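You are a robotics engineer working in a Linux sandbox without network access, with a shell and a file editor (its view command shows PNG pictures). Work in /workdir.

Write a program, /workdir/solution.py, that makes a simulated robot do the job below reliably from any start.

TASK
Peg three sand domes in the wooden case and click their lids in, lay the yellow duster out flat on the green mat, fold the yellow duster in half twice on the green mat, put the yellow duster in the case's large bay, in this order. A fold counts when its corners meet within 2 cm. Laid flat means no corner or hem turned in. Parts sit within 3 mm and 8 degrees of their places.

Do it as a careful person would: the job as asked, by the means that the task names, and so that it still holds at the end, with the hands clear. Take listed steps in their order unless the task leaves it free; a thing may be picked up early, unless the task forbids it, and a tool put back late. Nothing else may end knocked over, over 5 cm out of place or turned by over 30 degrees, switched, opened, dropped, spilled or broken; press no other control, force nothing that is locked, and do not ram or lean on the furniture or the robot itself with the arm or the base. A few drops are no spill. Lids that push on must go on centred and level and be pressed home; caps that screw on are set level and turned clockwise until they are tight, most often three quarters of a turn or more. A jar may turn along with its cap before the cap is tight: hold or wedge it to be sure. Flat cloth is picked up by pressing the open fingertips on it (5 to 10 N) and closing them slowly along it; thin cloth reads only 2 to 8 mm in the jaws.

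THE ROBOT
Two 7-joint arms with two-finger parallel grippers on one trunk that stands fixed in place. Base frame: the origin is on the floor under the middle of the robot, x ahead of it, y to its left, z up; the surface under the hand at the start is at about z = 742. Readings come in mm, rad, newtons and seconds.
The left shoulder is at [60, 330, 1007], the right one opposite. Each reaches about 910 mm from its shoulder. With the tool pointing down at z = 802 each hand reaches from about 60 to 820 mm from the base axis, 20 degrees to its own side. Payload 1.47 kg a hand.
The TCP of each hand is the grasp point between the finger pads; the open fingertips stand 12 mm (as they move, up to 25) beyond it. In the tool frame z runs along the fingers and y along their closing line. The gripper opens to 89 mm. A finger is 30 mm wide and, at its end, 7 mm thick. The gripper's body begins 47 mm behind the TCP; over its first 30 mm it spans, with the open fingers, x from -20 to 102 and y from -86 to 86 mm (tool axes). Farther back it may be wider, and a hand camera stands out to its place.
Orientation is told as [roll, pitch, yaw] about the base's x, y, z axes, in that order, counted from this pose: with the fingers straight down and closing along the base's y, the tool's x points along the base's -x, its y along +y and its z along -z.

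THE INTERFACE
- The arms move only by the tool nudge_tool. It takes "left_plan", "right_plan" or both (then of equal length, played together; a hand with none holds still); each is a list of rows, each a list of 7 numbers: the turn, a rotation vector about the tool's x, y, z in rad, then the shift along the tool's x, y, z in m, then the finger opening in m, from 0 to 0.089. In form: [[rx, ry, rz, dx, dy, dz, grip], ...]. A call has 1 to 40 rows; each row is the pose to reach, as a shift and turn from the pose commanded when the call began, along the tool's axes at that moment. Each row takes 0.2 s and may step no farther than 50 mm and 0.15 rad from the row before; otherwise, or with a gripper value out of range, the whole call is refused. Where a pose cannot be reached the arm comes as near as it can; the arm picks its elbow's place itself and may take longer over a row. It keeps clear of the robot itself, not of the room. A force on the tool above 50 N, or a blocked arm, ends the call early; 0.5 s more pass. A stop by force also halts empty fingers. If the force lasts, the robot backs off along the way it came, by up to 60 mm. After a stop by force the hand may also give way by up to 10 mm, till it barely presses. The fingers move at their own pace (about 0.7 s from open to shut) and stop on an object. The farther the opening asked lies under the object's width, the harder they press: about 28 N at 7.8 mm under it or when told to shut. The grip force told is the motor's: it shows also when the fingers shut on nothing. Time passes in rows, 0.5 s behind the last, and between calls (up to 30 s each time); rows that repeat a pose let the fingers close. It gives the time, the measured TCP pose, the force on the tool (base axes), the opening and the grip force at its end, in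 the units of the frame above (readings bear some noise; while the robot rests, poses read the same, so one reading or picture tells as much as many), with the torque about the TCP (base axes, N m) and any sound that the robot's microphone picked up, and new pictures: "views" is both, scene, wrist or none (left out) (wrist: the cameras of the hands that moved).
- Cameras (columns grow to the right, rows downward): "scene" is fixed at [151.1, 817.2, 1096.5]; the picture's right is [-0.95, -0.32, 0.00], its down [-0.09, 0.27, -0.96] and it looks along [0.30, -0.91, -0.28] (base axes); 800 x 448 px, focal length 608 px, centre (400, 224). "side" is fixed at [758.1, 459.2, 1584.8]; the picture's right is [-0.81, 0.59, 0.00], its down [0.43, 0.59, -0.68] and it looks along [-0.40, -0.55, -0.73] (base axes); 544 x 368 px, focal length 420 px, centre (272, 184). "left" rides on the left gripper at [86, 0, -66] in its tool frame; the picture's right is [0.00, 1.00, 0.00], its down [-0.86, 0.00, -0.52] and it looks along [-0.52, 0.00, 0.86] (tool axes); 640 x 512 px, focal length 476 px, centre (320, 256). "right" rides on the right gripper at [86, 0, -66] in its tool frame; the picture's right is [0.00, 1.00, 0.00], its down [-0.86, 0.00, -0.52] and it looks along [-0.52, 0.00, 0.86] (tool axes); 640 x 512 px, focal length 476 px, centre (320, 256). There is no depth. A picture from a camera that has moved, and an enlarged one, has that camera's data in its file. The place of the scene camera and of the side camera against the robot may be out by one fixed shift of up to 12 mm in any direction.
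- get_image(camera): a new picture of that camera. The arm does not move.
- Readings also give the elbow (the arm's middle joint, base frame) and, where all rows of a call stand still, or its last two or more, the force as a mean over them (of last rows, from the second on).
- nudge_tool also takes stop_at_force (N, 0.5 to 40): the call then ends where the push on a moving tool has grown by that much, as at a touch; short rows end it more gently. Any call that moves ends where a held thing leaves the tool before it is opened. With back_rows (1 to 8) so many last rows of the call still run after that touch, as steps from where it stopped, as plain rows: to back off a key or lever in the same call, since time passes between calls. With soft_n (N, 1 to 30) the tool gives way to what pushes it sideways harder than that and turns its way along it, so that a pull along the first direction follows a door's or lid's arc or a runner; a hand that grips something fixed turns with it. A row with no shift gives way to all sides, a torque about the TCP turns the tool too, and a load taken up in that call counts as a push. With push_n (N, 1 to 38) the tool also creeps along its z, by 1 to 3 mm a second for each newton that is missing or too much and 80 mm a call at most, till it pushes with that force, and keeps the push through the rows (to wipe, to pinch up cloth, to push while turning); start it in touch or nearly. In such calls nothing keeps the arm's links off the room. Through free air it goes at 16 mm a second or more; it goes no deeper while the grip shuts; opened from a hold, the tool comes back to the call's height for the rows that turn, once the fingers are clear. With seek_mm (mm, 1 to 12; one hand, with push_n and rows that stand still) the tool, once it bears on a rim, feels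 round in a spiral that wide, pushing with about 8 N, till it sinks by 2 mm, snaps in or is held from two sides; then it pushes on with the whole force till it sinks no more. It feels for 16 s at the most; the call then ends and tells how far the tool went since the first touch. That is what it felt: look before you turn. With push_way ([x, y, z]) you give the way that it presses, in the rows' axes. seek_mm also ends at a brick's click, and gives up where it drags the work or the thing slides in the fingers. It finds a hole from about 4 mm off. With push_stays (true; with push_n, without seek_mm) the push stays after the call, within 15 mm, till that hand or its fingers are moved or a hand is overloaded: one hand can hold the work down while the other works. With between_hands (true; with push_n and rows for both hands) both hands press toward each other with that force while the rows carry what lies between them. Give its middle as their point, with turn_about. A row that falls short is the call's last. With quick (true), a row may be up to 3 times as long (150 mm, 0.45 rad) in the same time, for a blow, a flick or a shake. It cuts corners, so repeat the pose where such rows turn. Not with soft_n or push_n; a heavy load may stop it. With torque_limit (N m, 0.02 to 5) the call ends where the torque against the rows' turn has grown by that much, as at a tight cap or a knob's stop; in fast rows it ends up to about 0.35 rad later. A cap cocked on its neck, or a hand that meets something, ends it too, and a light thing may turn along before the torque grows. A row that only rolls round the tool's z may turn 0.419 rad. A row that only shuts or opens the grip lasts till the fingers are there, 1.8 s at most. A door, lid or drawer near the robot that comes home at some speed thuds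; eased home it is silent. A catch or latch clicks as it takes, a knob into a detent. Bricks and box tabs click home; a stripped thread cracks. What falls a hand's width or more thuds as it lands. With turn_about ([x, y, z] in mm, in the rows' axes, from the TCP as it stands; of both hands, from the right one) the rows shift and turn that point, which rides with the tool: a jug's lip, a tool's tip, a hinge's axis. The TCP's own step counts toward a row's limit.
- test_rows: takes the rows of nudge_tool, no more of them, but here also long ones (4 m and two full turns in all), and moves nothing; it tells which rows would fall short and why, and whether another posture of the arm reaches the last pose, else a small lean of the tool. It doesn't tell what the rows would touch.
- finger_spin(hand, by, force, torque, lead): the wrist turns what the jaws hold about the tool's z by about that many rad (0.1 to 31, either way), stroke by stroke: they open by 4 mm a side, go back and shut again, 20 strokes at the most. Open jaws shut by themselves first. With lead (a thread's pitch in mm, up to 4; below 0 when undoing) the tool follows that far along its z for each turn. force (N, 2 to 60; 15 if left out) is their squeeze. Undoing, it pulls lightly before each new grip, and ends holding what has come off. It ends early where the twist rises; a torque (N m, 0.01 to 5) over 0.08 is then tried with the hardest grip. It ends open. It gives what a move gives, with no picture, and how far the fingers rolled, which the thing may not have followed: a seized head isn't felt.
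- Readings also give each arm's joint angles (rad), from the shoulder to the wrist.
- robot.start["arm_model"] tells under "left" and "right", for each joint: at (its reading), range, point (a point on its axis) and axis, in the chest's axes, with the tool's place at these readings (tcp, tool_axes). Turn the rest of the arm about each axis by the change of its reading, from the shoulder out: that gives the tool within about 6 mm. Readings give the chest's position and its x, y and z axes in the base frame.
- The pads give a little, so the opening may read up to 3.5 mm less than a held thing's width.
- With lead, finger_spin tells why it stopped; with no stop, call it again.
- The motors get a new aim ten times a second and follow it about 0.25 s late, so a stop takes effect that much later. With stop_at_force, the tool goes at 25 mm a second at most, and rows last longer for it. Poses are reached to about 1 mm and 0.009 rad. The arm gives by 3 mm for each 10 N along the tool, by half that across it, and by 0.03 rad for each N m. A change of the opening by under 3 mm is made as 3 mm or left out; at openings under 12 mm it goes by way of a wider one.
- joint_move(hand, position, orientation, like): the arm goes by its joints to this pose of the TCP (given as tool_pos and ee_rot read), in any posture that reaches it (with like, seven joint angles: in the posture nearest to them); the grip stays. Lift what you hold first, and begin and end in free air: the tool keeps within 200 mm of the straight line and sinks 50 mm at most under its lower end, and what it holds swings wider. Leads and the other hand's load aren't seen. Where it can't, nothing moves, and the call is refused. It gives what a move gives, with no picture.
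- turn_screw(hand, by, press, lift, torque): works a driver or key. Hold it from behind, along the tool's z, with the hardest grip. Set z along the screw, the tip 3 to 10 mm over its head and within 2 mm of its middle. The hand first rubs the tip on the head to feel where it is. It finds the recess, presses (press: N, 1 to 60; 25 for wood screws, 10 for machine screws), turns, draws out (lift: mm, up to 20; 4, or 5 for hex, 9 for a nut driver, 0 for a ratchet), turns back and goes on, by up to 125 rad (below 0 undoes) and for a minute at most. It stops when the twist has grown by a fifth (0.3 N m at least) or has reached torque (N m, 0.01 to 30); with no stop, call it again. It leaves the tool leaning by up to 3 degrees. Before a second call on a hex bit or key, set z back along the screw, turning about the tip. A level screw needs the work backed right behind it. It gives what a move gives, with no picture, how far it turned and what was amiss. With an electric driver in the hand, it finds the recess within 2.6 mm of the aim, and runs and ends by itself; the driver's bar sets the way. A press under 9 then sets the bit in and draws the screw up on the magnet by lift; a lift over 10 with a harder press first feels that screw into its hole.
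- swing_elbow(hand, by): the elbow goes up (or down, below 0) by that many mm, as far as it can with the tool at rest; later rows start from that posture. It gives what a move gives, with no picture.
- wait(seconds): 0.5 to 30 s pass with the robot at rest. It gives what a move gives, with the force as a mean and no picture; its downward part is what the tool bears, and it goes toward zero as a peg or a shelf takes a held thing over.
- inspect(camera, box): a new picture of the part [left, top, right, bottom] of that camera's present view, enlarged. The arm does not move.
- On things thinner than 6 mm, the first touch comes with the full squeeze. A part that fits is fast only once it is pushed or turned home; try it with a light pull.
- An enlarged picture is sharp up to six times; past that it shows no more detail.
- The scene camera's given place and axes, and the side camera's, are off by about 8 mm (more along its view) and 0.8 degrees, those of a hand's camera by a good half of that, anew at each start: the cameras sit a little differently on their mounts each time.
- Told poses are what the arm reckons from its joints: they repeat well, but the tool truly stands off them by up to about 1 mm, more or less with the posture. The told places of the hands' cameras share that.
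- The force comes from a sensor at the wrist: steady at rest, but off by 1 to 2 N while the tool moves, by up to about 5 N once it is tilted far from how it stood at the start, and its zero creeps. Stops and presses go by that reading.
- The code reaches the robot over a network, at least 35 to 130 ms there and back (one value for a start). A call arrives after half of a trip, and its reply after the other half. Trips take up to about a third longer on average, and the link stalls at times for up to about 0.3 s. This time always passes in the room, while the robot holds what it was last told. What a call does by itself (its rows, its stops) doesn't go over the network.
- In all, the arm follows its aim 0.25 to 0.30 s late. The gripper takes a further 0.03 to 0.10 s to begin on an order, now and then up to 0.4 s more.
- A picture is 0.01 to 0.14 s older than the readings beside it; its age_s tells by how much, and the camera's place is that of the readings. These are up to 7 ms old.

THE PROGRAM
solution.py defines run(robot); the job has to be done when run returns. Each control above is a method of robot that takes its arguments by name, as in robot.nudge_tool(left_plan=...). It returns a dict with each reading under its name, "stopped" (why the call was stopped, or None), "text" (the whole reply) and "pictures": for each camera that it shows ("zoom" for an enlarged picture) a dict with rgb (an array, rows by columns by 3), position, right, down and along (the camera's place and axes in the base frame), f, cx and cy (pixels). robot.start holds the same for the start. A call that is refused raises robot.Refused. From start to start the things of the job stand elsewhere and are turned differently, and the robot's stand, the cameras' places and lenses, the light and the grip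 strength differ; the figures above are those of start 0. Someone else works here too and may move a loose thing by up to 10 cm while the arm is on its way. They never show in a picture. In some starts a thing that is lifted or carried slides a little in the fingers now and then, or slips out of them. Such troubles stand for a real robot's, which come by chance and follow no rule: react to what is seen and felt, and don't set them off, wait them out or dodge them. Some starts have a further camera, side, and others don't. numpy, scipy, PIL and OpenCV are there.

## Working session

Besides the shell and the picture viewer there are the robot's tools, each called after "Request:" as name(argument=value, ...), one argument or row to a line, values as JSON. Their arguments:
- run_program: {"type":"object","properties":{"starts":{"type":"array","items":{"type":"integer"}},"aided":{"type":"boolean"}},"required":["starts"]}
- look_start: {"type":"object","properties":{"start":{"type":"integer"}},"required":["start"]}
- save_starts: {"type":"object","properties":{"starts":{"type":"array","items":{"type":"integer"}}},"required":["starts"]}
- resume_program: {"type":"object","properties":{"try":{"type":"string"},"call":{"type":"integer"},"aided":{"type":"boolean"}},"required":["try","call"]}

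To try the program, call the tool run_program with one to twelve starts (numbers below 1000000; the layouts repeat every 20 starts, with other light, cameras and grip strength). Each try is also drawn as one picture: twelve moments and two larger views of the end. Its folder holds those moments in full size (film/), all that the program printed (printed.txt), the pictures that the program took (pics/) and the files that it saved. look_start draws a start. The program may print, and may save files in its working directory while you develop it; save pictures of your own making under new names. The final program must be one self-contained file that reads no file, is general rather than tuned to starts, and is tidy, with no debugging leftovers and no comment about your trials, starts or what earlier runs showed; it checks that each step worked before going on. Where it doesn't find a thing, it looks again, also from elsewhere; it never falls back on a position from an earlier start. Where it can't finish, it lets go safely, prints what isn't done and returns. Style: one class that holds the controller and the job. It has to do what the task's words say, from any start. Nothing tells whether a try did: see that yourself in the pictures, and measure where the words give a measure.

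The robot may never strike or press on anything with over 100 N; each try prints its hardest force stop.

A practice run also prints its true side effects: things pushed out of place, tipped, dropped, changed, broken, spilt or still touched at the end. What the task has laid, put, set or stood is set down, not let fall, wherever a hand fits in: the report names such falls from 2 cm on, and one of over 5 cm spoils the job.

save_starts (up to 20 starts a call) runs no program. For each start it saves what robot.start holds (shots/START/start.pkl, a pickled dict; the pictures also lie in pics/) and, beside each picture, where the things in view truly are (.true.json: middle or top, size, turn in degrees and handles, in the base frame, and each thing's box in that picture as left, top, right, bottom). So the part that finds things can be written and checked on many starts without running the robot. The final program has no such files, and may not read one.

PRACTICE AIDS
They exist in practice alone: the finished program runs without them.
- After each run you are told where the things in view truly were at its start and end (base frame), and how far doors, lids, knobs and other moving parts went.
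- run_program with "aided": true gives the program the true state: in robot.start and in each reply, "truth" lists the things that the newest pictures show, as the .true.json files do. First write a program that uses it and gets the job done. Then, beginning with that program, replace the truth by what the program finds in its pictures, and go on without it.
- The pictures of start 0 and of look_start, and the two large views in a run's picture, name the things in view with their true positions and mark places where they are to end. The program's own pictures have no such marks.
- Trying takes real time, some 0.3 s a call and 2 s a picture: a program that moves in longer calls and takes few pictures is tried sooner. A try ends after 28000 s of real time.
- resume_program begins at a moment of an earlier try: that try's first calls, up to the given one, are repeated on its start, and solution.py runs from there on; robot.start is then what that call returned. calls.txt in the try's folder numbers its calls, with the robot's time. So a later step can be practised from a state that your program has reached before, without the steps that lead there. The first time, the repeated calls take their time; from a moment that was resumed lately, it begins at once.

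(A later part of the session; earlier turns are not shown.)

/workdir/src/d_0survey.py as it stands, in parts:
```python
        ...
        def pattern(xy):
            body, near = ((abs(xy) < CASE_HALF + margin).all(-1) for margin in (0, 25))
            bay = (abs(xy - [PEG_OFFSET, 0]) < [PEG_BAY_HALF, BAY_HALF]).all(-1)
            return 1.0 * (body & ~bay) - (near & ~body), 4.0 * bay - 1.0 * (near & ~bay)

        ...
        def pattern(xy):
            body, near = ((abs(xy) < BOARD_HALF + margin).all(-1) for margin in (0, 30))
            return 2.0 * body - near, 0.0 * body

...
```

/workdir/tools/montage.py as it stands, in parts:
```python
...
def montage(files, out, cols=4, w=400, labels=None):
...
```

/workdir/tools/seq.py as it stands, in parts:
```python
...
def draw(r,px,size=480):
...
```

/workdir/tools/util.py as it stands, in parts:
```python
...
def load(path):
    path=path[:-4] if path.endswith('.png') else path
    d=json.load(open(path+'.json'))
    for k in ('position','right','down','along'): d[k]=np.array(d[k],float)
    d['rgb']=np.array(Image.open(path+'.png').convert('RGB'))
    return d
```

View /workdir/tmp/a.png

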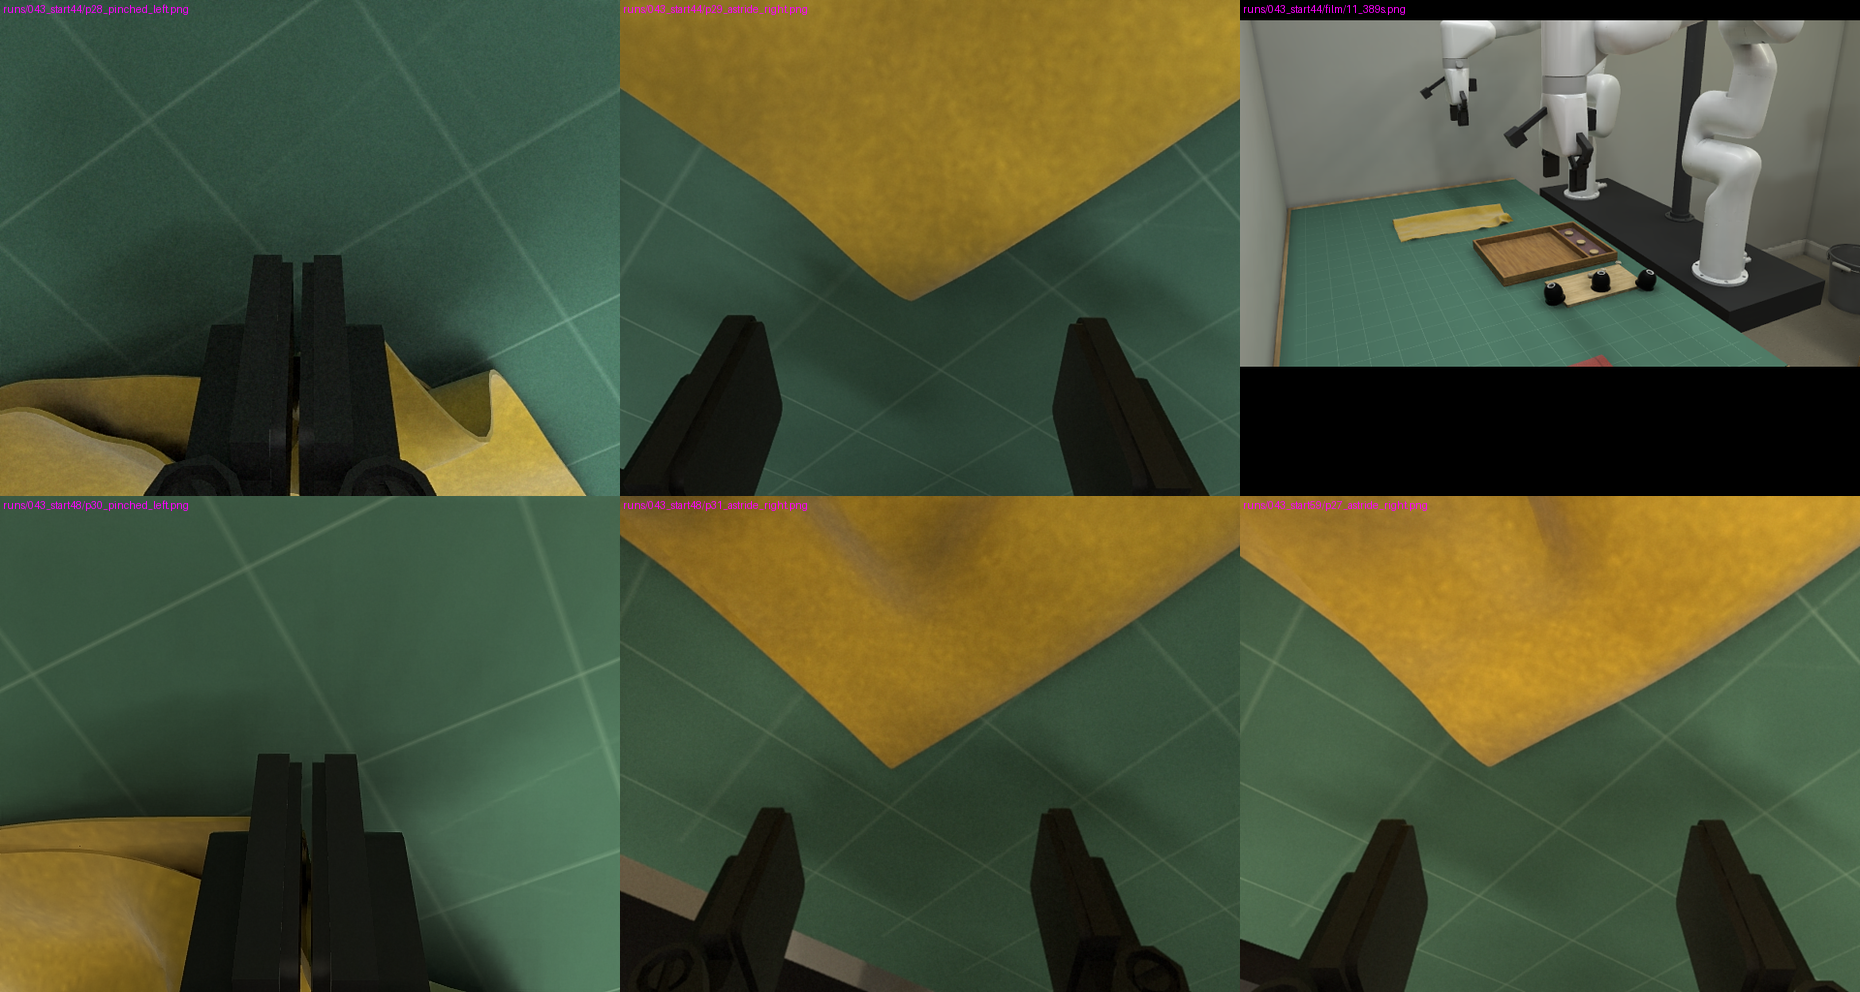

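```bash
cd /workdir && grep -l "passed its limit" runs/*/log.txt; for f in $(grep -l "passed its limit" runs/0[234]*/log.txt); do echo "== $f"; grep -B3 "STOPPED.*passed its limit" $f | sed -e 's/\.0\b//g' | cut -c1-200; done; echo; grep -A3 "corner right" runs/0[34]*/log.txt | grep -E "press r" | sed -e 's/\.0\b//g' -e 's/.log.txt//' | cut -c1-150
```

```text
runs/007_start5/log.txt
runs/028_start33/log.txt
runs/043_start42/log.txt
runs/043_start44/log.txt
runs/043_start48/log.txt
runs/043_start59/log.txt
== runs/028_start33/log.txt
 164.8 PIC p17_aim_right
 164.8 aim right [ 337.7 -360.7] [ 337.8 -361.4]
 168.2 press l [344.9, -219.6, 768.2] o[-1.52, 0.07, -0.05] F[-1.8, 3.2, 7.7] w38.8 ff1.3 | r [349.6, -340.3, 769.9] o[-4.66, 0.05, 0.2] F[-3.4, -0.3, 11.5] w39.2 ff2.4
 169.3 STOPPED stopped in row 3 (right hand): the force on the tool passed its limit at 50 N (the readings are from after the stop); the commanded pose is now the measured one []
== runs/043_start42/log.txt
 453 press l [436.4, -71.5, 767.4] o[-3.11, 0, -0] F[-0.7, 2.8, 8.7] w40.4 ff1.7 | r [446.4, -334.5, 768.4] o[-3.11, 0, -0] F[-1.6, -1.2, 7.6] w40 ff0.6
 456.3 shut l [436.9, -89.8, 768.2] o[-3.11, -0, 0] F[0.4, 1, 3.2] w2.9 ff22.4 | r [444.2, -315.7, 769.4] o[-3.1, 0, 0] F[-0.2, -1.1, 3.2] w5.2 ff21.7
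 457.3 lifted l [436.7, -90, 791.6] o[-3.11, -0, 0] F[-0.1, 0.9, -0.3] w2.4 ff21.8 | r [444.2, -315.9, 793.7] o[-3.1, 0, 0] F[-0.3, -0.5, -0.5] w5.2 ff21.4
 460.3 STOPPED stopped in row 12 (right hand): the force on the tool passed its limit at 50 N (the readings are from after the stop); the commanded pose is now the measured one []
== runs/043_start44/log.txt
 376.8 PIC p29_astride_right
 376.8 corner right 20 66 [ 368. -325.] [ 359. -331.]
 379.6 press r [363.8, -326.3, 762.4] o[-2.42, -0.06, -0.05] F[-2.5, -1.5, 9.4] w66.9 ff1.9
 381.2 STOPPED stopped in row 6 (right hand): the force on the tool passed its limit at 50 N (the readings are from after the stop); the commanded pose is now the measured one []
== runs/043_start48/log.txt
 513.7 PIC p31_astride_right
 513.7 corner right 20 66 [ 409. -255.] [ 407. -247.]
 516.5 press r [411.7, -242.6, 762.6] o[-2.42, -0.06, -0.05] F[-3.3, -2.1, 9.5] w66.3 ff1.6
 518.2 STOPPED stopped in row 6 (right hand): the force on the tool passed its limit at 50 N (the readings are from after the stop); the commanded pose is now the measured one []
== runs/043_start59/log.txt
 413 PIC p27_astride_right
 413 corner right 20 66 [ 357. -339.] [ 350. -325.]
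 416.8 press r [356.6, -320.6, 763.4] o[-2.45, -0.06, -0.05] F[-2.5, -0.2, 13.7] w62.7 ff3.7
 418.3 STOPPED stopped in row 5 (right hand): the force on the tool passed its limit at 50 N (the readings are from after the stop); the commanded pose is now the measured one []

runs/035_start33- 147.9 press r [668.3, -176.1, 762.8] o[-5.5, 0.06, 0.06] F[-3.9, -1.9, 7.9] w66.8 ff2.1
runs/036_start33- 148.3 press r [665.5, -181.7, 768.7] o[-5.5, 0.05, 0.06] F[-2.7, -0.3, 9.2] w38.5 ff1.4
runs/036_start33- 159.1 press r [656.4, -175.5, 768.4] o[-5.5, 0.06, 0.06] F[-2, -0.4, 7.5] w44.4 ff1.3
runs/036_start33- 210.3 press r [387.4, -282.5, 762.6] o[-2.24, -0.05, -0.06] F[-2.6, 0.2, 9.6] w66.8 ff2.9
runs/036_start33- 263.1 press r [527.5, -265.6, 760.3] o[-2.44, -0.06, -0.05] F[-1.1, 0.5, 6.2] w73.8 ff0
runs/036_start33- 274 press r [534.2, -258.9, 760] o[-2.44, -0.05, -0.04] F[1.1, -0.7, 4.2] w75.6 ff0.1
runs/037_start33- 146.7 press r [662.4, -186.4, 768] o[-2.36, 0.05, 0.06] F[-1.9, -0.2, 6.9] w44.8 ff1.2
runs/037_start33- 197.2 press r [362.2, -259.9, 762.3] o[-5.56, -0.06, -0.05] F[-1.9, -2, 7.8] w66.8 ff1.7
runs/037_start33- 235.3 press r [651.8, -281.6, 758] o[-4.09, 0.05, -0.06] F[-5.3, 0.2, 10.6] w81.9 ff6.2
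runs/038_start33- 204.2 press r [360.8, -345.9, 763.5] o[-2.38, -0.05, -0.05] F[-1.4, -0.1, 6.6] w62.6 ff0
runs/038_start33- 244.7 press r [671.5, -216.4, 757.3] o[-2.36, 0.06, 0.06] F[-2.9, -0.8, 9.1] w84 ff8.4
runs/040_start33- 309.2 press r [488, -273.6, 759.4] o[-3.99, 0.05, -0.06] F[-3.2, 0, 9.5] w77.7 ff5.8
runs/043_start44- 379.6 press r [363.8, -326.3, 762.4] o[-2.42, -0.06, -0.05] F[-2.5, -1.5, 9.4] w66.9 ff1.9
runs/043_start45- 462 press r [397, -254.9, 763.5] o[-2.32, -0.05, -0.05] F[-4.7, -0.5, 14.3] w61.2 ff3.6
runs/043_start45- 535.7 press r [537.5, -170.9, 759.5] o[-3.82, 0.06, -0.05] F[-3.2, 1.1, 8.1] w76.8 ff2.9
runs/043_start46- 399.6 press r [359, -378.5, 763.7] o[-2.34, -0.05, -0.05] F[-0.1, 1, 8] w60 ff0
runs/043_start46- 473.8 press r [490.7, -325.7, 759.8] o[-3.92, 0.05, -0.05] F[0, 1.5, 7.4] w76 ff0
runs/043_start48- 516.5 press r [411.7, -242.6, 762.6] o[-2.42, -0.06, -0.05] F[-3.3, -2.1, 9.5] w66.3 ff1.6
runs/043_start50- 313.5 press r [401.1, -257.3, 762.4] o[-2.35, -0.05, -0.05] F[-1.2, -0.4, 9.7] w65.7 ff0.5
runs/043_start50- 393.7 press r [534.8, -182, 758.7] o[-3.92, 0.06, -0.05] F[-2.3, 1.3, 7.9] w78.9 ff3.1
runs/043_start58- 266.8 press r [435.7, -160.9, 762.8] o[-2.43, -0.06, -0.05] F[-0.5, -0.8, 7] w65.6 ff0
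runs/043_start58- 348.9 press r [561.7, -122.2, 759.3] o[-4.01, 0.05, -0.06] F[0.9, 1.7, 6.1] w78 ff1.2
runs/043_start59- 416.8 press r [356.6, -320.6, 763.4] o[-2.45, -0.06, -0.05] F[-2.5, -0.2, 13.7] w62.7 ff3.7
```

```bash
cd /workdir && cat > tools/pics.py <<'EOF'
"""pics.py cols size pattern... : ortho views of hand pictures with true corners"""
import sys,glob,json; sys.path[:0]=['/workdir','/workdir/tools']
from seq import *
n=int(sys.argv[1]); size=int(sys.argv[2]); ims=[]; labs=[]
for pat in sys.argv[3:]:
    for f in sorted(glob.glob(pat)):
        j=json.load(open(f[:-3]+'json'))
        ims.append(draw(dict(f=f,truth=[x for x in j.get('truth') or [] if x['name']=='yellow duster'],pin=[]),min(1900//n,630),size)); labs.append(f.split('start')[1])
montage(ims,'/workdir/tmp/a.png',n,ims[0].size[0],labs)
EOF
python3 tools/pics.py 4 400 'runs/043_start*/p*_fold1_right.png'; for s in 44 45 46 48 50 58 59; do echo == $s; sed -n '/FLAT/,/GAPS fold1/p' runs/043_start$s/log.txt | grep -E "lifted|TRUE|end l" | sed -e 's/\.0\b//g' | cut -c1-200; done
```

```text
== 44
 336.4 lifted l [377.3, -168, 791.4] o[-1.51, 0, -0.1] F[-0.4, 0.3, -0.2] w2.4 ff28.3 | r [610.5, -151.4, 791.2] o[-1.51, -0, 0.1] F[0.2, 0.1, 0] w2.4 ff25.3
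 345.9   TRUE look [[380, -182, 1], [405, -234, 39], [651, -225, 33], [706, -192, 3]]
 348.6 end l [424.2, -194.8, 787.7] o[-1.61, -0.01, -0.2] F[-0.5, 0.2, 0.1] w2.4 ff28.6 | r [655.4, -211.9, 786.8] o[-1.61, 0.01, 0.15] F[0, 0.4, -0.1] w2.4 ff24.7
 348.6   TRUE end [[379, -181, 1], [412, -193, 9], [662, -192, 4], [706, -192, 3]]
 357.5   TRUE corners [[377, -181, 743], [395, -184, 745], [713, -192, 745], [714, -193, 743]] open 0.5 top 760 dist [18, 318, 2, 337, 336, 319]
== 45
 418.4 lifted l [415.9, -81.2, 791.4] o[-1.57, 0.01, -0.1] F[0.6, -0.1, 0.5] w2.4 ff27.7 | r [634.3, -83.3, 790.3] o[-1.57, -0, -0] F[-0.3, 0.3, -0.1] w2.4 ff27.8
 428.3   TRUE look [[705, -88, 1], [396, -94, 1], [448, -131, 35], [679, -135, 35]]
 430.9 end l [443.9, -103, 787.2] o[-1.55, 0, -0.2] F[0.4, -0.2, 0.3] w2.4 ff28.2 | r [660.6, -106.3, 786.2] o[-1.55, -0, 0.1] F[-0.1, 0.6, -0.1] w2.4 ff28
 430.9   TRUE end [[704, -85, 1], [396, -93, 1], [434, -94, 5], [668, -92, 7]]
 439.8   TRUE corners [[706, -85, 745], [394, -93, 743], [395, -95, 745], [684, -93, 745]] open 0.5 top 761 dist [312, 3, 289, 23, 311, 290]
== 46
 355.2 lifted l [377, -249.8, 790.2] o[-1.43, 0.02, -0.2] F[-0.5, -0.3, -0.5] w2.7 ff9.8 | r [609.6, -222.9, 790.6] o[-1.44, -0.01, 0.05] F[-0.4, 0.6, -0.6] w2.3 ff23.8
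 365.3   TRUE look [[351, -241, 1], [401, -278, 41], [655, -269, 35], [687, -238, 3]]
 367.7 end l [404.8, -248.6, 787.9] o[-1.56, 0, -0.25] F[-0.9, -0.2, -0.6] w2.7 ff9.8 | r [636.1, -257.6, 787.3] o[-1.56, -0, 0.15] F[-0.6, 0.5, -0.3] w2.3 ff23.5
 367.7   TRUE end [[351, -241, 1], [391, -248, 9], [645, -236, 7], [687, -238, 3]]
 377.3   TRUE corners [[354, -241, 743], [377, -253, 745], [685, -235, 744], [693, -237, 743]] open 0.5 top 768 dist [26, 308, 8, 339, 331, 316]
== 48
 472.6 lifted l [421.7, -45.1, 792.8] o[-1.6, 0, -0.05] F[-0.6, 0.2, -0.1] w2.4 ff27.9 | r [630.4, -52.1, 790.5] o[-1.59, 0, 0.05] F[0, -0.3, 0.7] w2.4 ff28.3
 483.2   TRUE look [[464, -132, 33], [672, -125, 34], [737, -116, 1], [425, -94, 6]]
 485.7 end l [473.7, -108.1, 787.5] o[-1.63, -0.01, -0.2] F[-0.5, 0.2, 0] w2.4 ff27.2 | r [680.8, -128.6, 785.9] o[-1.63, 0, 0.05] F[0, 0.1, 0.9] w2.4 ff28
 485.7   TRUE end [[475, -103, 2], [688, -111, 4], [737, -114, 1], [424, -94, 8]]
 495.4   TRUE corners [[466, -104, 745], [710, -115, 746], [737, -114, 744], [421, -97, 749]] open 0.5 top 774 dist [244, 27, 316, 45, 271, 289]
== 50
 258.7 lifted l [454.6, -52.7, 792.1] o[-1.7, -0.01, -0.05] F[-0.2, -0.2, -0.1] w2.4 ff28.2 | r [671, -80.7, 789.5] o[-1.7, 0, 0.01] F[-0.3, 0.4, 0.1] w2.4 ff27.8
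 269.3   TRUE look [[681, -133, 37], [452, -136, 33], [397, -111, 1], [701, -113, 1]]
 272.9 end l [441, -123, 787.3] o[-1.56, 0, -0.2] F[-0.4, -0.2, 0] w2.4 ff27.7 | r [657.2, -129, 786.3] o[-1.56, -0, 0.1] F[0, 0.3, 0.3] w2.4 ff27.6
 272.9   TRUE end [[667, -109, 9], [434, -114, 3], [396, -109, 3], [701, -113, 1]]
 282.1   TRUE corners [[703, -106, 753], [401, -111, 745], [401, -106, 743], [715, -107, 743]] open 0.51 top 757 dist [302, 5, 314, 15, 302, 314]
== 58
 216.6 lifted l [445.8, -29.4, 792.4] o[-1.59, 0, -0] F[0, 0.1, 0.1] w2.4 ff28.1 | r [684, -35.2, 789.8] o[-1.59, -0, 0.1] F[-0.8, 0.5, -0.4] w2.4 ff27.9
 227.5   TRUE look [[780, -64, 1], [729, -79, 33], [484, -80, 32], [447, -39, 1]]
 229.8 end l [494, -56.6, 785.6] o[-1.63, -0, -0.05] F[0.4, 0.3, 0.2] w2.4 ff27.5 | r [729, -77.5, 787.8] o[-1.63, 0.01, 0.2] F[0, 0.1, -0.9] w2.4 ff27.9
 229.8   TRUE end [[780, -63, 1], [739, -61, 6], [491, -44, 2], [446, -39, 1]]
 238.8   TRUE corners [[786, -63, 743], [786, -64, 751], [451, -37, 745], [449, -39, 743]] open 0.51 top 756 dist [8, 336, 3, 337, 336, 338]
== 59
 369.6 lifted l [412.7, -170.8, 792.4] o[-1.58, 0, -0.15] F[0.3, -0.1, 0.1] w2.4 ff24.2 | r [622.7, -178.5, 791.3] o[-1.58, -0, 0.1] F[-0.3, -0.2, 0.2] w2.4 ff24.6
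 381   TRUE look [[415, -226, 32], [637, -227, 41], [688, -207, 2], [387, -190, 11]]
 383.8 end l [428.4, -198.7, 787.9] o[-1.63, -0.02, -0.25] F[0.4, -0.1, 0.2] w2.4 ff24.9 | r [636.7, -219.6, 786.7] o[-1.63, 0.01, 0.1] F[-0.4, -0.2, 0.2] w2.4 ff24.9
 383.8   TRUE end [[426, -195, 4], [651, -208, 12], [689, -204, 2], [384, -189, 11]]
 392.9   TRUE corners [[393, -197, 745], [678, -206, 754], [687, -202, 744], [376, -180, 753]] open 0.51 top 771 dist [285, 14, 311, 25, 294, 303]
```

View /workdir/tmp/a.png

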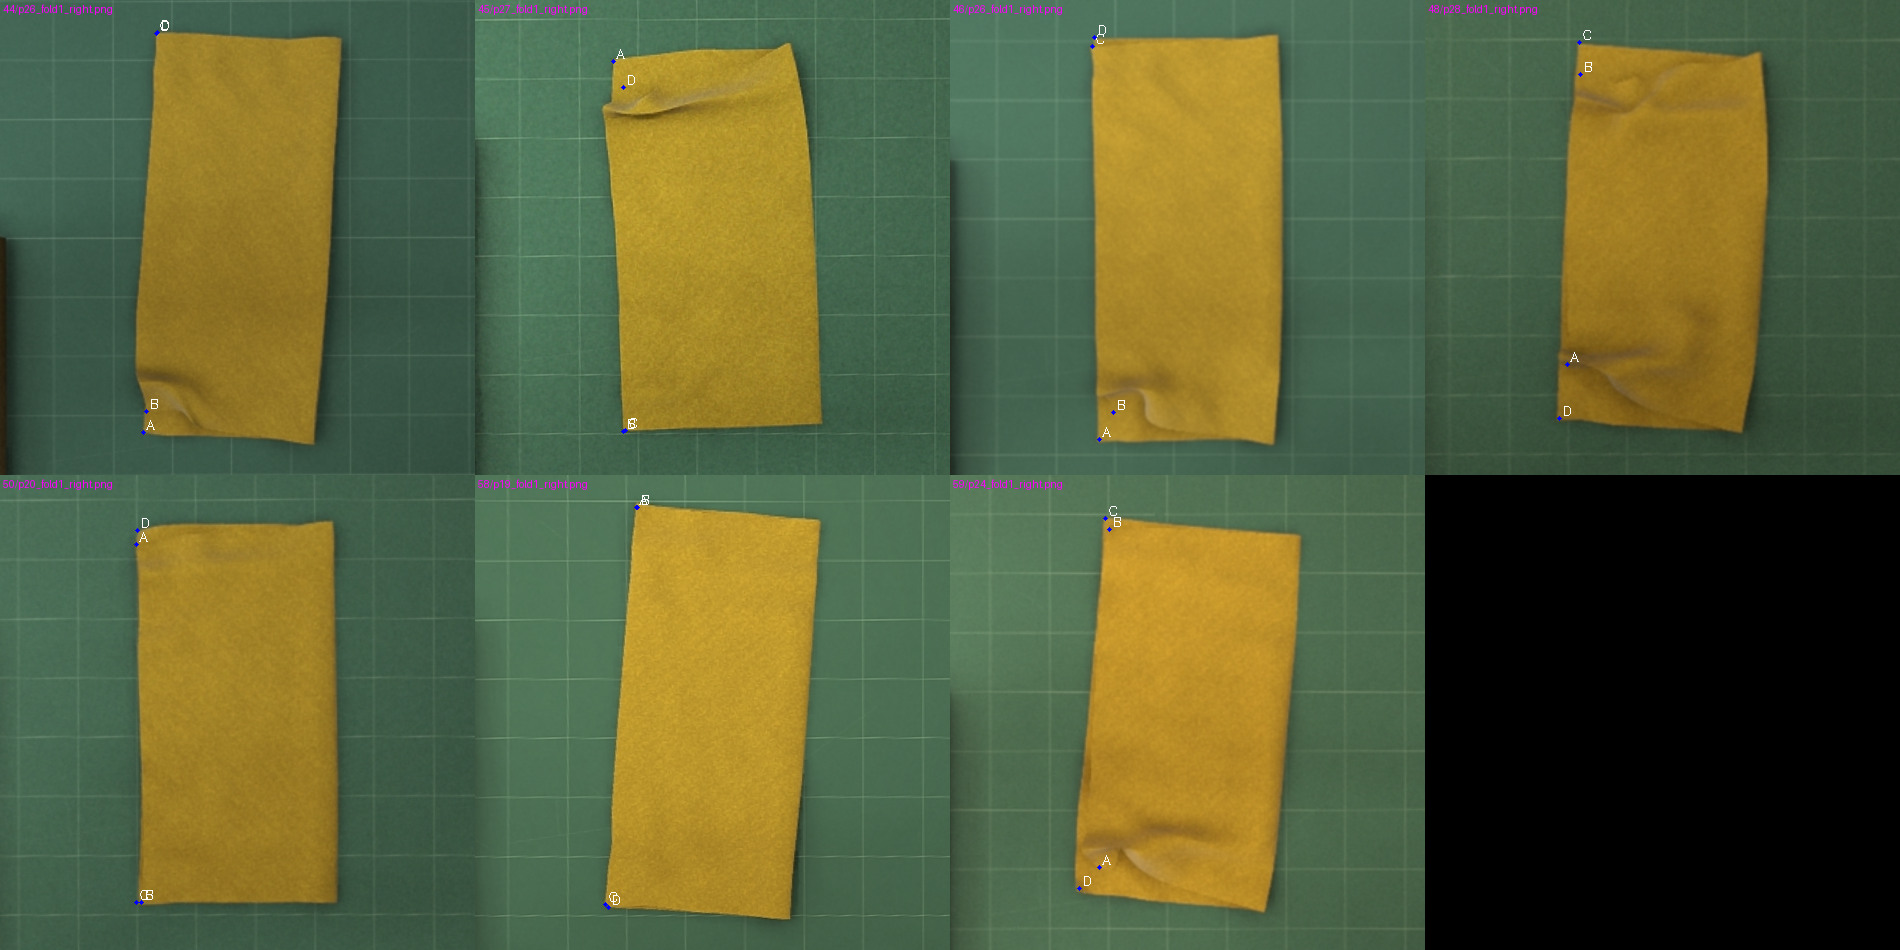

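```bash
cd /workdir && python3 tools/pics.py 4 260 'runs/043_start*/p*_fold2_right.png' 'runs/043_start*/p*_bay_left.png'; for s in 45 50 58; do echo == $s; sed -n '/GAPS fold1/,$p' runs/043_start$s/log.txt | grep -E "lifted|TRUE [pefsb]|end l|corner |far |stroked|patted" | sed -e 's/\.0\b//g' | cut -c1-190; done
```

```text
== 45
 447.3 corner left 20 66 [395. -92.] [394. -92.]
 455.2 lifted l [405.9, -106.2, 791.7] o[-6.79, -0.07, 0.03] F[0.9, -0.6, 0.2] w2.4 ff27.7
 455.2   TRUE pinched [[698, -79, 3], [409, -106, 15], [409, -108, 38], [676, -88, 3]]
 458.4 corner right 20 66 [ 401. -260.] [ 392. -261.]
 466.5 lifted r [403.8, -247.6, 793] o[-2.32, -0.05, -0.05] F[-0.2, 0.3, -0.1] w2 ff28.2
 466.5   TRUE pinched [[695, -79, 3], [412, -109, 15], [407, -107, 40], [673, -88, 3]]
 473.7 far left [709. -82.] [698.93690512 -75.72504765]
 473.7 far right [ 719. -239.] [ 716.49584677 -207.04224769]
 477.7 end l [690.1, -100.4, 785.8] o[-3.89, 0.1, -0.9] F[0.4, -0.2, -0.2] w2 ff27.9 | r [703.2, -181.3, 784.7] o[-5.46, -0.15, 0.85] F[-0.8, 0.6, 0] w1.6 ff27.9
 477.7   TRUE end [[695, -79, 3], [684, -128, 21], [687, -106, 34], [677, -81, 3]]
 481.7   TRUE freed [[695, -79, 4], [681, -103, 42], [677, -67, 39], [681, -81, 3]]
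 490 stroked r [691.7, -84.9, 773.8] o[-3.87, 0, 0] F[-0.1, 0.3, 0] w0 ff23
 491.6 patted r [691.5, -84.9, 770.4] o[-3.87, 0, -0] F[-0.3, 0.5, 3.1] w0 ff23
 493   TRUE smoothed [[698, -77, 1], [703, -65, 25], [692, -51, 1], [685, -81, 3]]
 515.3   TRUE before [[525, -38, 2], [526, -26, 27], [518, -11, 1], [512, -41, 4]]
 521.4 corner left 26 76 [527.  -9.] [521. -12.]
 529.6 lifted l [504.8, -32.1, 791.1] o[-2.25, 0.04, 0.06] F[1, -0.5, 0] w2.4 ff27.6
 529.6   TRUE pinched [[506, -32, 1], [501, -38, 64], [512, -24, 43], [494, -43, 26]]
 532.9 corner right 26 76 [ 550. -189.] [ 547. -179.]
 546.7 lifted r [526.9, -162.9, 795.1] o[-3.82, 0.06, -0.05] F[-0.4, 0.7, 0.2] w4 ff28.1
 546.7   TRUE pinched [[520, -26, 4], [503, -31, 66], [513, -21, 42], [510, -34, 8]]
 558.9 end l [592.7, 215.2, 793] o[-2.35, 0, -0.4] F[0.2, -0.4, 0.1] w2.4 ff27.2 | r [592.6, 84.1, 793] o[-3.93, 0, 0.4] F[-0.5, 0.5, 0.3] w4 ff27.9
 558.9   TRUE end [[546, 118, 17], [589, 218, 67], [601, 219, 42], [586, 189, 7]]
 562.4   TRUE freed [[547, 118, 17], [603, 222, 17], [607, 227, 10], [586, 188, 7]]
 570.5 stroked l [602.5, 232.7, 780.6] o[-3.93, 0, 0] F[1, -0.6, 0.5] w0 ff20.2
 572.1 patted l [601.8, 232.3, 774.8] o[-3.93, 0.01, -0] F[0.2, -0.2, 2.2] w0 ff20.2
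 573.5   TRUE smoothed [[547, 118, 17], [605, 226, 12], [607, 229, 8], [586, 189, 7]]
== 50
 289.8 corner left 20 66 [ 400. -109.] [ 400. -106.]
 305.9 lifted l [411.1, -121.1, 797.8] o[-6.8, -0.07, 0.04] F[-0.2, -0.3, 0.6] w2.4 ff27.2
 305.9   TRUE pinched [[703, -106, 11], [415, -123, 41], [412, -122, 36], [715, -107, 1]]
 309.4 corner right 20 66 [ 401. -274.] [ 395. -262.]
 318.2 lifted r [407.2, -250.1, 793.7] o[-2.35, -0.06, -0.06] F[-0.3, -0.1, 0.2] w2.1 ff28.2
 318.2   TRUE pinched [[703, -107, 11], [413, -122, 41], [411, -122, 37], [715, -109, 1]]
 325.8 far left [ 720. -106.] [ 716.24646992 -105.35318185]
 325.8 far right [ 723. -272.] [ 717.04332995 -246.02467099]
 330 end l [703.5, -129.2, 785.3] o[-3.92, 0.05, -0.95] F[-3.5, 0, -0.5] w2.1 ff26.2 | r [704.3, -218.7, 785.9] o[-5.49, 0, 0.8] F[-0.1, -0.3, 0.5] w2.1 ff27.8
 330   TRUE end [[704, -106, 15], [702, -141, 32], [702, -143, 30], [715, -109, 1]]
 334.2   TRUE freed [[708, -106, 10], [704, -99, 21], [704, -106, 21], [716, -108, 1]]
 342.8 stroked r [707.6, -114.7, 773.4] o[-3.92, 0, 0] F[0, 0, 0.2] w0 ff22.3
 344.4 patted r [708.7, -113.9, 770.4] o[-3.92, 0, 0] F[-0.9, -0.3, 3.2] w0 ff23.1
 345.9   TRUE smoothed [[709, -105, 5], [706, -96, 14], [706, -101, 15], [716, -107, 1]]
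 370.4   TRUE before [[530, -32, 6], [527, -23, 16], [526, -27, 16], [538, -34, 1]]
 378.1 corner left 26 76 [538. -23.] [538. -30.]
 386.5 lifted l [519.5, -48.2, 791.2] o[-2.35, 0.06, 0.05] F[0.1, -0.6, 0.1] w3.6 ff28
 386.5   TRUE pinched [[523, -45, 40], [525, -43, 42], [522, -47, 52], [526, -43, 24]]
 390 corner right 26 76 [ 539. -200.] [ 542. -192.]
 398.6 lifted r [523, -173.6, 791.1] o[-3.93, 0.05, -0.05] F[-0.1, 0.1, -0.1] w2.7 ff27.7
 398.6   TRUE pinched [[524, -43, 39], [527, -42, 41], [524, -44, 52], [527, -43, 23]]
 411.3 end l [592.3, 213.1, 793.4] o[-2.36, 0, -0.4] F[-1.5, -0.3, -0.1] w3.6 ff27.5 | r [592.1, 86.1, 792.8] o[-3.93, 0, 0.4] F[0, -0.2, 0] w2.7 ff28
 411.3   TRUE end [[595, 212, 41], [598, 214, 43], [595, 215, 53], [598, 207, 26]]
 415   TRUE freed [[620, 210, 16], [614, 219, 19], [612, 219, 27], [604, 203, 7]]
 423.4 stroked l [601.2, 230, 780.2] o[-3.93, 0, 0] F[-0.3, -0.4, 0.1] w0 ff22.4
 425.1 patted l [601.7, 229.6, 776.1] o[-3.93, 0.01, -0] F[-0.5, -0.1, 3.4] w0 ff22.7
 426.5   TRUE smoothed [[624, 212, 10], [620, 219, 11], [615, 221, 14], [604, 208, 7]]
== 58
 248.9 corner left 20 66 [450. -36.] [449. -38.]
 256.9 lifted l [456.5, -55.7, 791.5] o[-6.65, -0.07, 0.03] F[0, 0.3, 0] w3.2 ff27.8
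 256.9   TRUE pinched [[786, -66, 1], [786, -67, 9], [461, -57, 32], [460, -57, 28]]
 263 corner right 20 66 [ 439. -192.] [ 430. -165.]
 271.9 lifted r [442.9, -153.6, 792.5] o[-2.43, -0.06, -0.05] F[-0.3, 1.7, -1] w2.4 ff28
 271.9   TRUE pinched [[782, -66, 1], [781, -67, 8], [460, -56, 34], [459, -57, 30]]
 279.2 far left [789. -62.] [783.85085906 -64.03860553]
 279.2 far right [ 776. -218.] None
 283.3 end l [760, -90.4, 785.4] o[-4, 0.3, -0.85] F[-1, -13.2, -0.1] w2.8 ff26.8 | r [762.6, -187.5, 786.7] o[-5.57, 0.15, 0.75] F[1.4, 14.3, -0.6] w2.4 ff28.1
 283.3   TRUE end [[782, -65, 1], [781, -66, 7], [762, -102, 29], [763, -104, 27]]
 287.9   TRUE freed [[782, -63, 1], [781, -63, 4], [772, -60, 18], [775, -75, 22]]
 296.4 stroked r [768.2, -71.6, 777.5] o[-4.01, 0.25, 0] F[0, 0, -0.5] w0 ff20.9
 298 patted r [770.3, -71.6, 772.6] o[-4.01, 0.25, -0] F[-1, -1, 3] w0 ff21
 299.6   TRUE smoothed [[783, -63, 1], [782, -64, 4], [774, -49, 14], [779, -61, 18]]
 325.7   TRUE before [[577, 8, 1], [577, 8, 4], [568, 23, 14], [572, 12, 18]]
 331.9 corner left 26 76 [580.  26.] [579.  17.]
 340.1 lifted l [559.5, 1.5, 790.2] o[-2.45, 0.06, 0.05] F[-0.3, 0, 0] w3.2 ff27.7
 340.1   TRUE pinched [[567, 6, 23], [564, 6, 24], [562, 5, 41], [558, 0, 48]]
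 345.6 corner right 26 76 [ 562. -145.] [ 568. -133.]
 354.2 lifted r [551.6, -113.6, 790.5] o[-4.02, 0.05, -0.06] F[-0.1, 0.3, -0.9] w3.6 ff27.6
 354.2   TRUE pinched [[567, 4, 15], [565, 5, 25], [564, 7, 41], [561, 3, 49]]
 367.1 end l [647.9, 262.8, 793.4] o[-2.36, 0, -0.4] F[0.4, 0.8, -0.1] w2.8 ff28.3 | r [647.4, 139.1, 793.2] o[-3.93, 0, 0.4] F[-0.8, -0.5, -0.7] w3.2 ff28.4
 367.1   TRUE end [[656, 257, 23], [651, 256, 27], [650, 263, 43], [647, 262, 52]]
 371.5   TRUE freed [[655, 263, 7], [660, 248, 7], [660, 262, 20], [660, 262, 29]]
 379.7 stroked l [657.5, 278.6, 779.7] o[-3.93, 0, 0] F[0.1, -0.3, 0] w0 ff22.6
 381.3 patted l [657.6, 278.7, 775.8] o[-3.93, 0, 0] F[-0.8, -0.2, 2.6] w0 ff22.4
 382.7   TRUE smoothed [[668, 273, 7], [685, 251, 7], [685, 270, 9], [680, 294, 17]]
```

View /workdir/tmp/a.png

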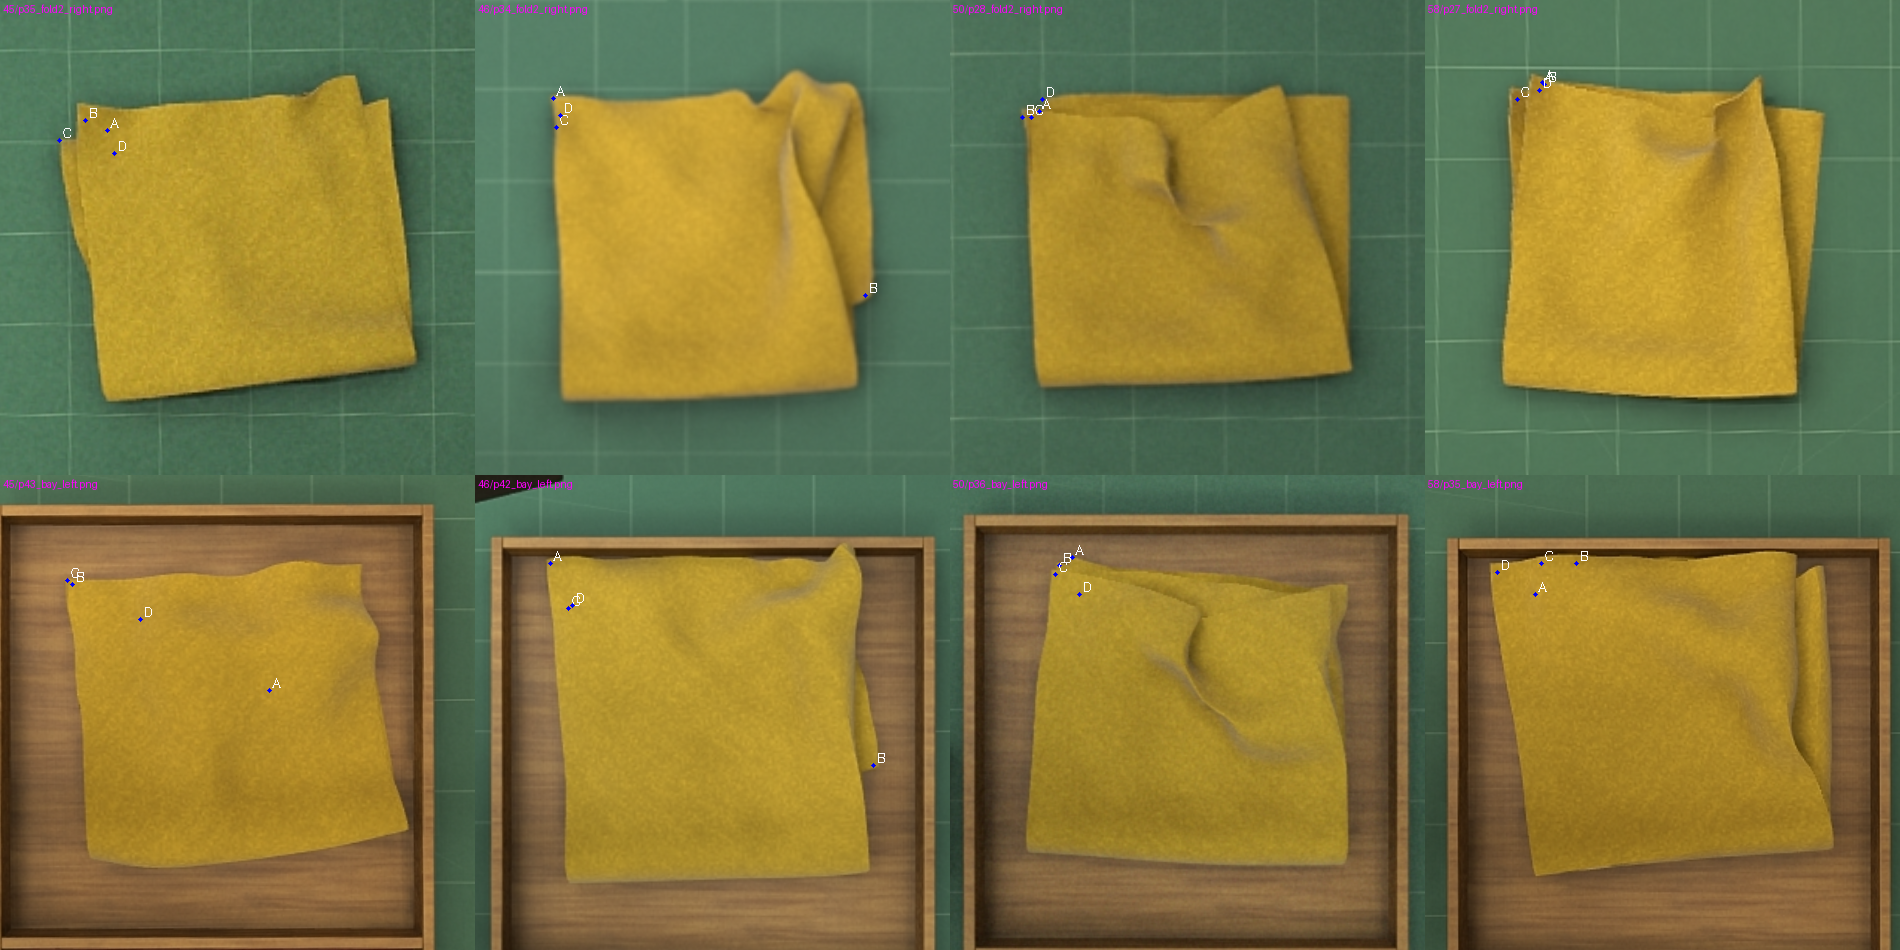

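```bash
cd /workdir && ls runs | tail -n 40 | tr '\n' ' '; for r in 033 034 035 036 037 038 039 040 041; do for d in runs/${r}_*; do echo "== $d: $(grep -o 'def stow[a-z_]*' $d/solution.py | tr '\n' ' ') $(grep -E 'GAPS' $d/log.txt | sed -e 's/\[\[.*max/max/' | tr '\n' ';' | cut -c1-250)"; done; done; sed -n '/def stow_by_one/,/^    def [a-rt-z]/p' runs/038_start33/solution.py | head -n 50; sed -n '/def stow/,/^    def [a-rt-z]/p' runs/036_start33/solution.py | head -n 40
```

```text
021_start26 021_start30 021_start33 021_start34 021_start35 021_start37 021_start38 022_start33 023_start33 024_start33 025_start33 026_start33 027_start33 028_start33 029_start33 030_start33 031_start33 032_start33 033_start33 034_start33 035_start33 036_start33 037_start33 038_start33 039_start33 040_start33 041_start25 042_start30 043_start40 043_start42 043_start44 043_start45 043_start46 043_start47 043_start48 043_start50 043_start51 043_start55 043_start58 043_start59 == runs/033_start33: def stow  
== runs/034_start33: def stow  
== runs/035_start33: def stow  
== runs/036_start33: def stow   188.6 GAPS fold1 max 310; 240.2 GAPS fold2 max 43; 307.0 GAPS bay max 59;
== runs/037_start33: def stow   174.8 GAPS fold1 max 312; 228.4 GAPS fold2 max 161; 264.8 GAPS bay max 178;
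== runs/038_start33: def stow   237.6 GAPS fold2 max 42; 276.4 GAPS bay max 73;
== runs/039_start33: def stow_by_one def stow   253.9 GAPS fold2 max 17; 300.6 GAPS bay max 21;
== runs/040_start33: def stow_by_one def stow   255.7 GAPS fold2 max 17; 269.8 GAPS slid max 19; 347.7 GAPS bay max 17;
== runs/041_start25: def stow  
    def stow(self, square):
        """Hangs the folded duster by the ends of its last crease and lays it in the bay from the far wall on."""
        inward = heading(self.case[2])
        hem, held = self.hem_of(square, -inward), self.mode['held']
        goal = {h: placed([BAY_OFFSET - hem.length / 2, SIGN[h] * hem.breadth / 2], self.case) for h in HANDS}
        hang = CASE_FLOOR + hem.length - held
        legs = [self.stance(hem.corners, hem.inward, [(40, TABLE + 70), (90, hang - 15), (120, hang + 45)])] + [
            self.stance(goal, inward, way) for way in ([(hem.length - 20, hang + 50)], [(hem.length + 5, hang + 20), (hem.length - 30, hang - 10)],
                                                       [(held + 45, hang - 65), (held + 6, CASE_FLOOR + 30), (held, CASE_FLOOR + 12)])]
        self.take_corners(hem, self.mode['grips4'], legs)
        for leg, step in zip(legs, (25, 25, 15, 15)):
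            self.carry(leg, step=step, hold=2)
            if self.mode['film']: self.true_corners('leg'); self.peek(self.fingertip('left') - UP * 40, 130, 'leg')  #dbg
        self.set_free(34)
    def log(self, *a, **k):
```

```bash
cd /workdir && sed -n '/def stow_by_one/,/def stow(/p' runs/039_start33/solution.py | head -n 50; sed -n '/GAPS fold2/,$p' runs/039_start33/log.txt | sed -e 's/\.0\b//g' | cut -c1-200; ls runs/039_start33 | grep png | tr '\n' ' '; cat src/x_fold.py
```

```text
    def stow_by_one(self, square):
        """Hangs the folded duster by its four corners and lays it in the bay from the opposite corner on."""
        hem, held, self.end = self.hem_of(square, heading(self.case[2])), 30, {'right': -1}
        bay = SimpleNamespace(inward=-heading(self.case[2]), across=perp(heading(self.case[2])), corners={
            'right': placed([BAY_OFFSET + hem.breadth / 2 + 8, -hem.length / 2 - 8], self.case)})
        goal = bay.corners['right']
        into, across, length = unit(hem.inward - hem.across), heading(self.case[2] + 0.75 * np.pi), np.hypot(hem.length, hem.breadth)
        hang = length - held

        def way(corner, ridge, stations):
            points = [at(corner + ridge * u, CASE_FLOOR + z) for u, z in stations]
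            return [self.pose_at('right', point, self.leanings('right', point[None], self.facing('right', point, ridge), 0.0)[0][0]) for point in points]

        legs = [way(hem.corners['left'], into, [(held + 25, 75), (held + 80, 160), (held + 120, hang + 55)]),
                way(goal, across, [(length - 45, hang + 60)]), way(goal, across, [(length - 30, hang + 10), (length - 60, hang - 20)]),
                way(goal, across, [(held + 80, hang - 70), (held + 35, 65), (held + 10, 28), (held, 14)])]
        self.true_corners('before')  #dbg
        depth, opening = self.mode['grips4'][0]
        corner = hem.corners['left']
        pose = self.astride('right', corner, into, depth, opening, 0)
        self.hover({'right': opening}, {'right': [pose] + sum(legs, [])}, 35)
        seen = self.corner_of(self.outline_seen('right', 'astride'), corner, -hem.inward, hem.across, (40, 40))
        pose.place = pose.place + at(seen - corner, 0)
        self.gather({'right': pose}, {'right': opening}, {'right': at(into, 0) * self.mode['drift']})
        self.true_corners('pinched'); self.zoom('right', self.fingertip('right'), 50, 'pinched')  #dbg
        for leg, step in zip(legs, (25, 25, 15, 15)):
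            self.carry({'right': leg}, step=step, hold=2)
            if self.mode['film']: self.true_corners('leg'); self.peek(self.fingertip('right') - UP * 60, 150, 'leg')  #dbg
        self.shift(['right'], UP * 3, grip=40, hold=3)
        self.lift(['right'], 50)
        self.true_corners('freed'); self.zoom('right', at(goal, CASE_FLOOR), 70, 'freed')  #dbg
        self.smooth(bay, 'right', CASE_FLOOR)

    def stow(self, square):
 253.9 GAPS fold2 [[0, -1, 1], [-3, 7, 12], [6, -3, 2], [-2, -2, 3]] near [3, 13, 6, 3] max 17
 253.9 PIC p05_zoom2_right
 253.9   TRUE before [[679, -206, 1], [676, -198, 12], [685, -208, 2], [677, -207, 3]]
 253.9 astride right [-2.37  0.06  0.06] 0
 257.6 PIC p06_astride_right
 261.2 press r [675.6, -211.7, 761.6] o[-2.37, 0.05, 0.05] F[-6, -0.9, 12.3] w70.7 ff5.5
 265.2 shut r [666.6, -218.7, 767.8] o[-2.37, 0.06, 0.06] F[-0.2, 2.2, 4.5] w3.5 ff24.3
 266.2 lifted r [664.8, -221.7, 788] o[-2.37, 0.06, 0.05] F[-0.7, 0.1, -0.2] w3.5 ff23.4
 266.2   TRUE pinched [[670, -219, 28], [669, -217, 38], [673, -216, 41], [666, -220, 21]]
 266.2 PIC p07_pinched_right
 270.3   TRUE leg [[592, -290, 274], [591, -288, 284], [595, -286, 287], [587, -292, 268]]
 275.1   TRUE leg [[499, 86, 278], [503, 84, 289], [503, 83, 291], [498, 90, 272]]
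 278.1   TRUE leg [[509, 75, 197], [513, 73, 209], [513, 71, 211], [508, 79, 192]]
 282.9   TRUE leg [[612, -29, 26], [616, -30, 37], [615, -32, 39], [610, -25, 20]]
 286.3   TRUE freed [[596, -32, 17], [605, -35, 25], [601, -40, 23], [601, -20, 13]]
 286.3 PIC p12_freed_right
 293.9 stroked r [613.3, -27.5, 780.6] o[-2.36, 0, 0] F[-2.5, 1.4, 1.8] w0 ff17.1
 293.9   TRUE stroked [[625, -50, 7], [635, -57, 8], [634, -58, 7], [635, -37, 8]]
 293.9 PIC p13_stroked_right
 296 patted r [613.4, -27.4, 780.2] o[-2.36, -0, -0] F[-2.4, 0.7, 3.2] w0 ff17.4
 297.5   TRUE smoothed [[631, -50, 15], [633, -58, 21], [635, -58, 7], [633, -39, 11]]
 297.5 PIC p14_smoothed_right
 300.6 GAPS bay [[-2, 1, 15], [0, -7, 21], [2, -7, 7], [0, 12, 11]] near [10, 10, 12, 12] max 21
film.png p01_flat_right.png p02_stroked_right.png p03_smoothed_right.png p04_fold2_right.png p05_zoom2_right.png p06_astride_right.png p07_pinched_right.png p08_leg.png p09_leg.png p10_leg.png p11_leg.png p12_freed_right.png p13_stroked_right.png p14_smoothed_right.png p15_bay_left.png 
    def cloth_test(self):
        self.setup()
        self.mode = dict(film=False, stow=30)
        strip = self.show('fold1')
        ends, drag = self.second_fold(strip)
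        for h in HANDS: self.picture(h, 'released')
        self.cloth_truth()
        self.show('fold2')
        across = unit(ends[0] - ends[1])
        spots = {h: self.spot(end, bearing(across), -drag, 30, lean=-0.15 * s, least=3.0) for h, end, s in zip(HANDS, ends, (1, -1))}
        plan = self.plan_pair(spots)
        self.travel({h: (*self.free_pose(h, p.place + UP * 45, p.attitude), 30) for h, p in plan.poses.items()}, 850)
        for h in HANDS: self.picture(h, 'again')
        self.picture('scene', 'again')


def run(robot):
    import traceback, io, contextlib
    job = Job(robot)
    with open('log.txt', 'w') as f, contextlib.redirect_stdout(f):
        try:
            job.cloth_test()
        except Exception:
            print(traceback.format_exc())
    print('real %.0f' % (time.time() - job.t0))
```

```bash
cd /workdir && python3 - <<'EOF'
import json,glob
for f in ['runs/043_start50/p20_fold1_right.json','runs/043_start50/p28_fold2_right.json']+glob.glob('runs/043_start50/p*_bay_left.json'):
    try: j=json.load(open(f))
    except Exception as e: print(e); continue
    print([t for t in j['truth'] if t['name']=='yellow duster'])
EOF
ls runs/043_start50 | grep png | tr '\n' ' '; tail -n 20 runs/043_start50/printed.txt | cut -c1-600
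```

```text
[{'name': 'yellow duster', 'centre': [560.0, -186.0, 744.0], 'corners': [[401.0, -106.0, 743.0], [402.0, -273.0, 743.0], [720.0, -268.0, 751.0], [715.0, -107.0, 743.0]], 'top_z': 757.0, 'own_corners': [[703.0, -106.0, 753.0], [401.0, -111.0, 745.0], [401.0, -106.0, 743.0], [715.0, -107.0, 743.0]], 'lies_open': 0.51}]
[{'name': 'yellow duster', 'centre': [639.0, -180.0, 748.0], 'corners': [[559.0, -105.0, 743.0], [567.0, -272.0, 756.0], [717.0, -272.0, 743.0], [706.0, -96.0, 756.0]], 'top_z': 767.0, 'own_corners': [[709.0, -105.0, 747.0], [706.0, -96.0, 756.0], [706.0, -101.0, 757.0], [716.0, -107.0, 743.0]], 'lies_open': 0.27}]
[{'name': 'yellow duster', 'centre': [539.0, 150.0, 755.0], 'corners': [[459.0, 66.0, 749.0], [608.0, 63.0, 750.0], [620.0, 219.0, 753.0], [466.0, 234.0, 750.0]], 'top_z': 780.0, 'own_corners': [[624.0, 212.0, 752.0], [620.0, 219.0, 753.0], [615.0, 221.0, 756.0], [604.0, 208.0, 749.0]], 'lies_open': 0.25}]
film.png p01_A_left.png p02_A_right.png p03_B_left.png p04_B_right.png p05_C_left.png p06_C_right.png p07_C_left.png p08_C_right.png p09_over_left.png p10_top_right.png p11_top_right.png p12_top_right.png p13_top_right.png p14_top_right.png p15_top_right.png p16_top_right.png p17_top_right.png p18_corner_left.png p19_corner_right.png p20_fold1_right.png p21_astride_left.png p22_pinched_left.png p23_astride_right.png p24_pinched_right.png p25_corner_left.png p26_corner_right.png p27_smoothed_right.png p28_fold2_right.png p29_over_left.png p30_slid_right.png p31_astride_left.png p32_pinched_left.png p33_astride_right.png p34_pinched_right.png p35_smoothed_left.png p36_bay_left.png real 1550
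```

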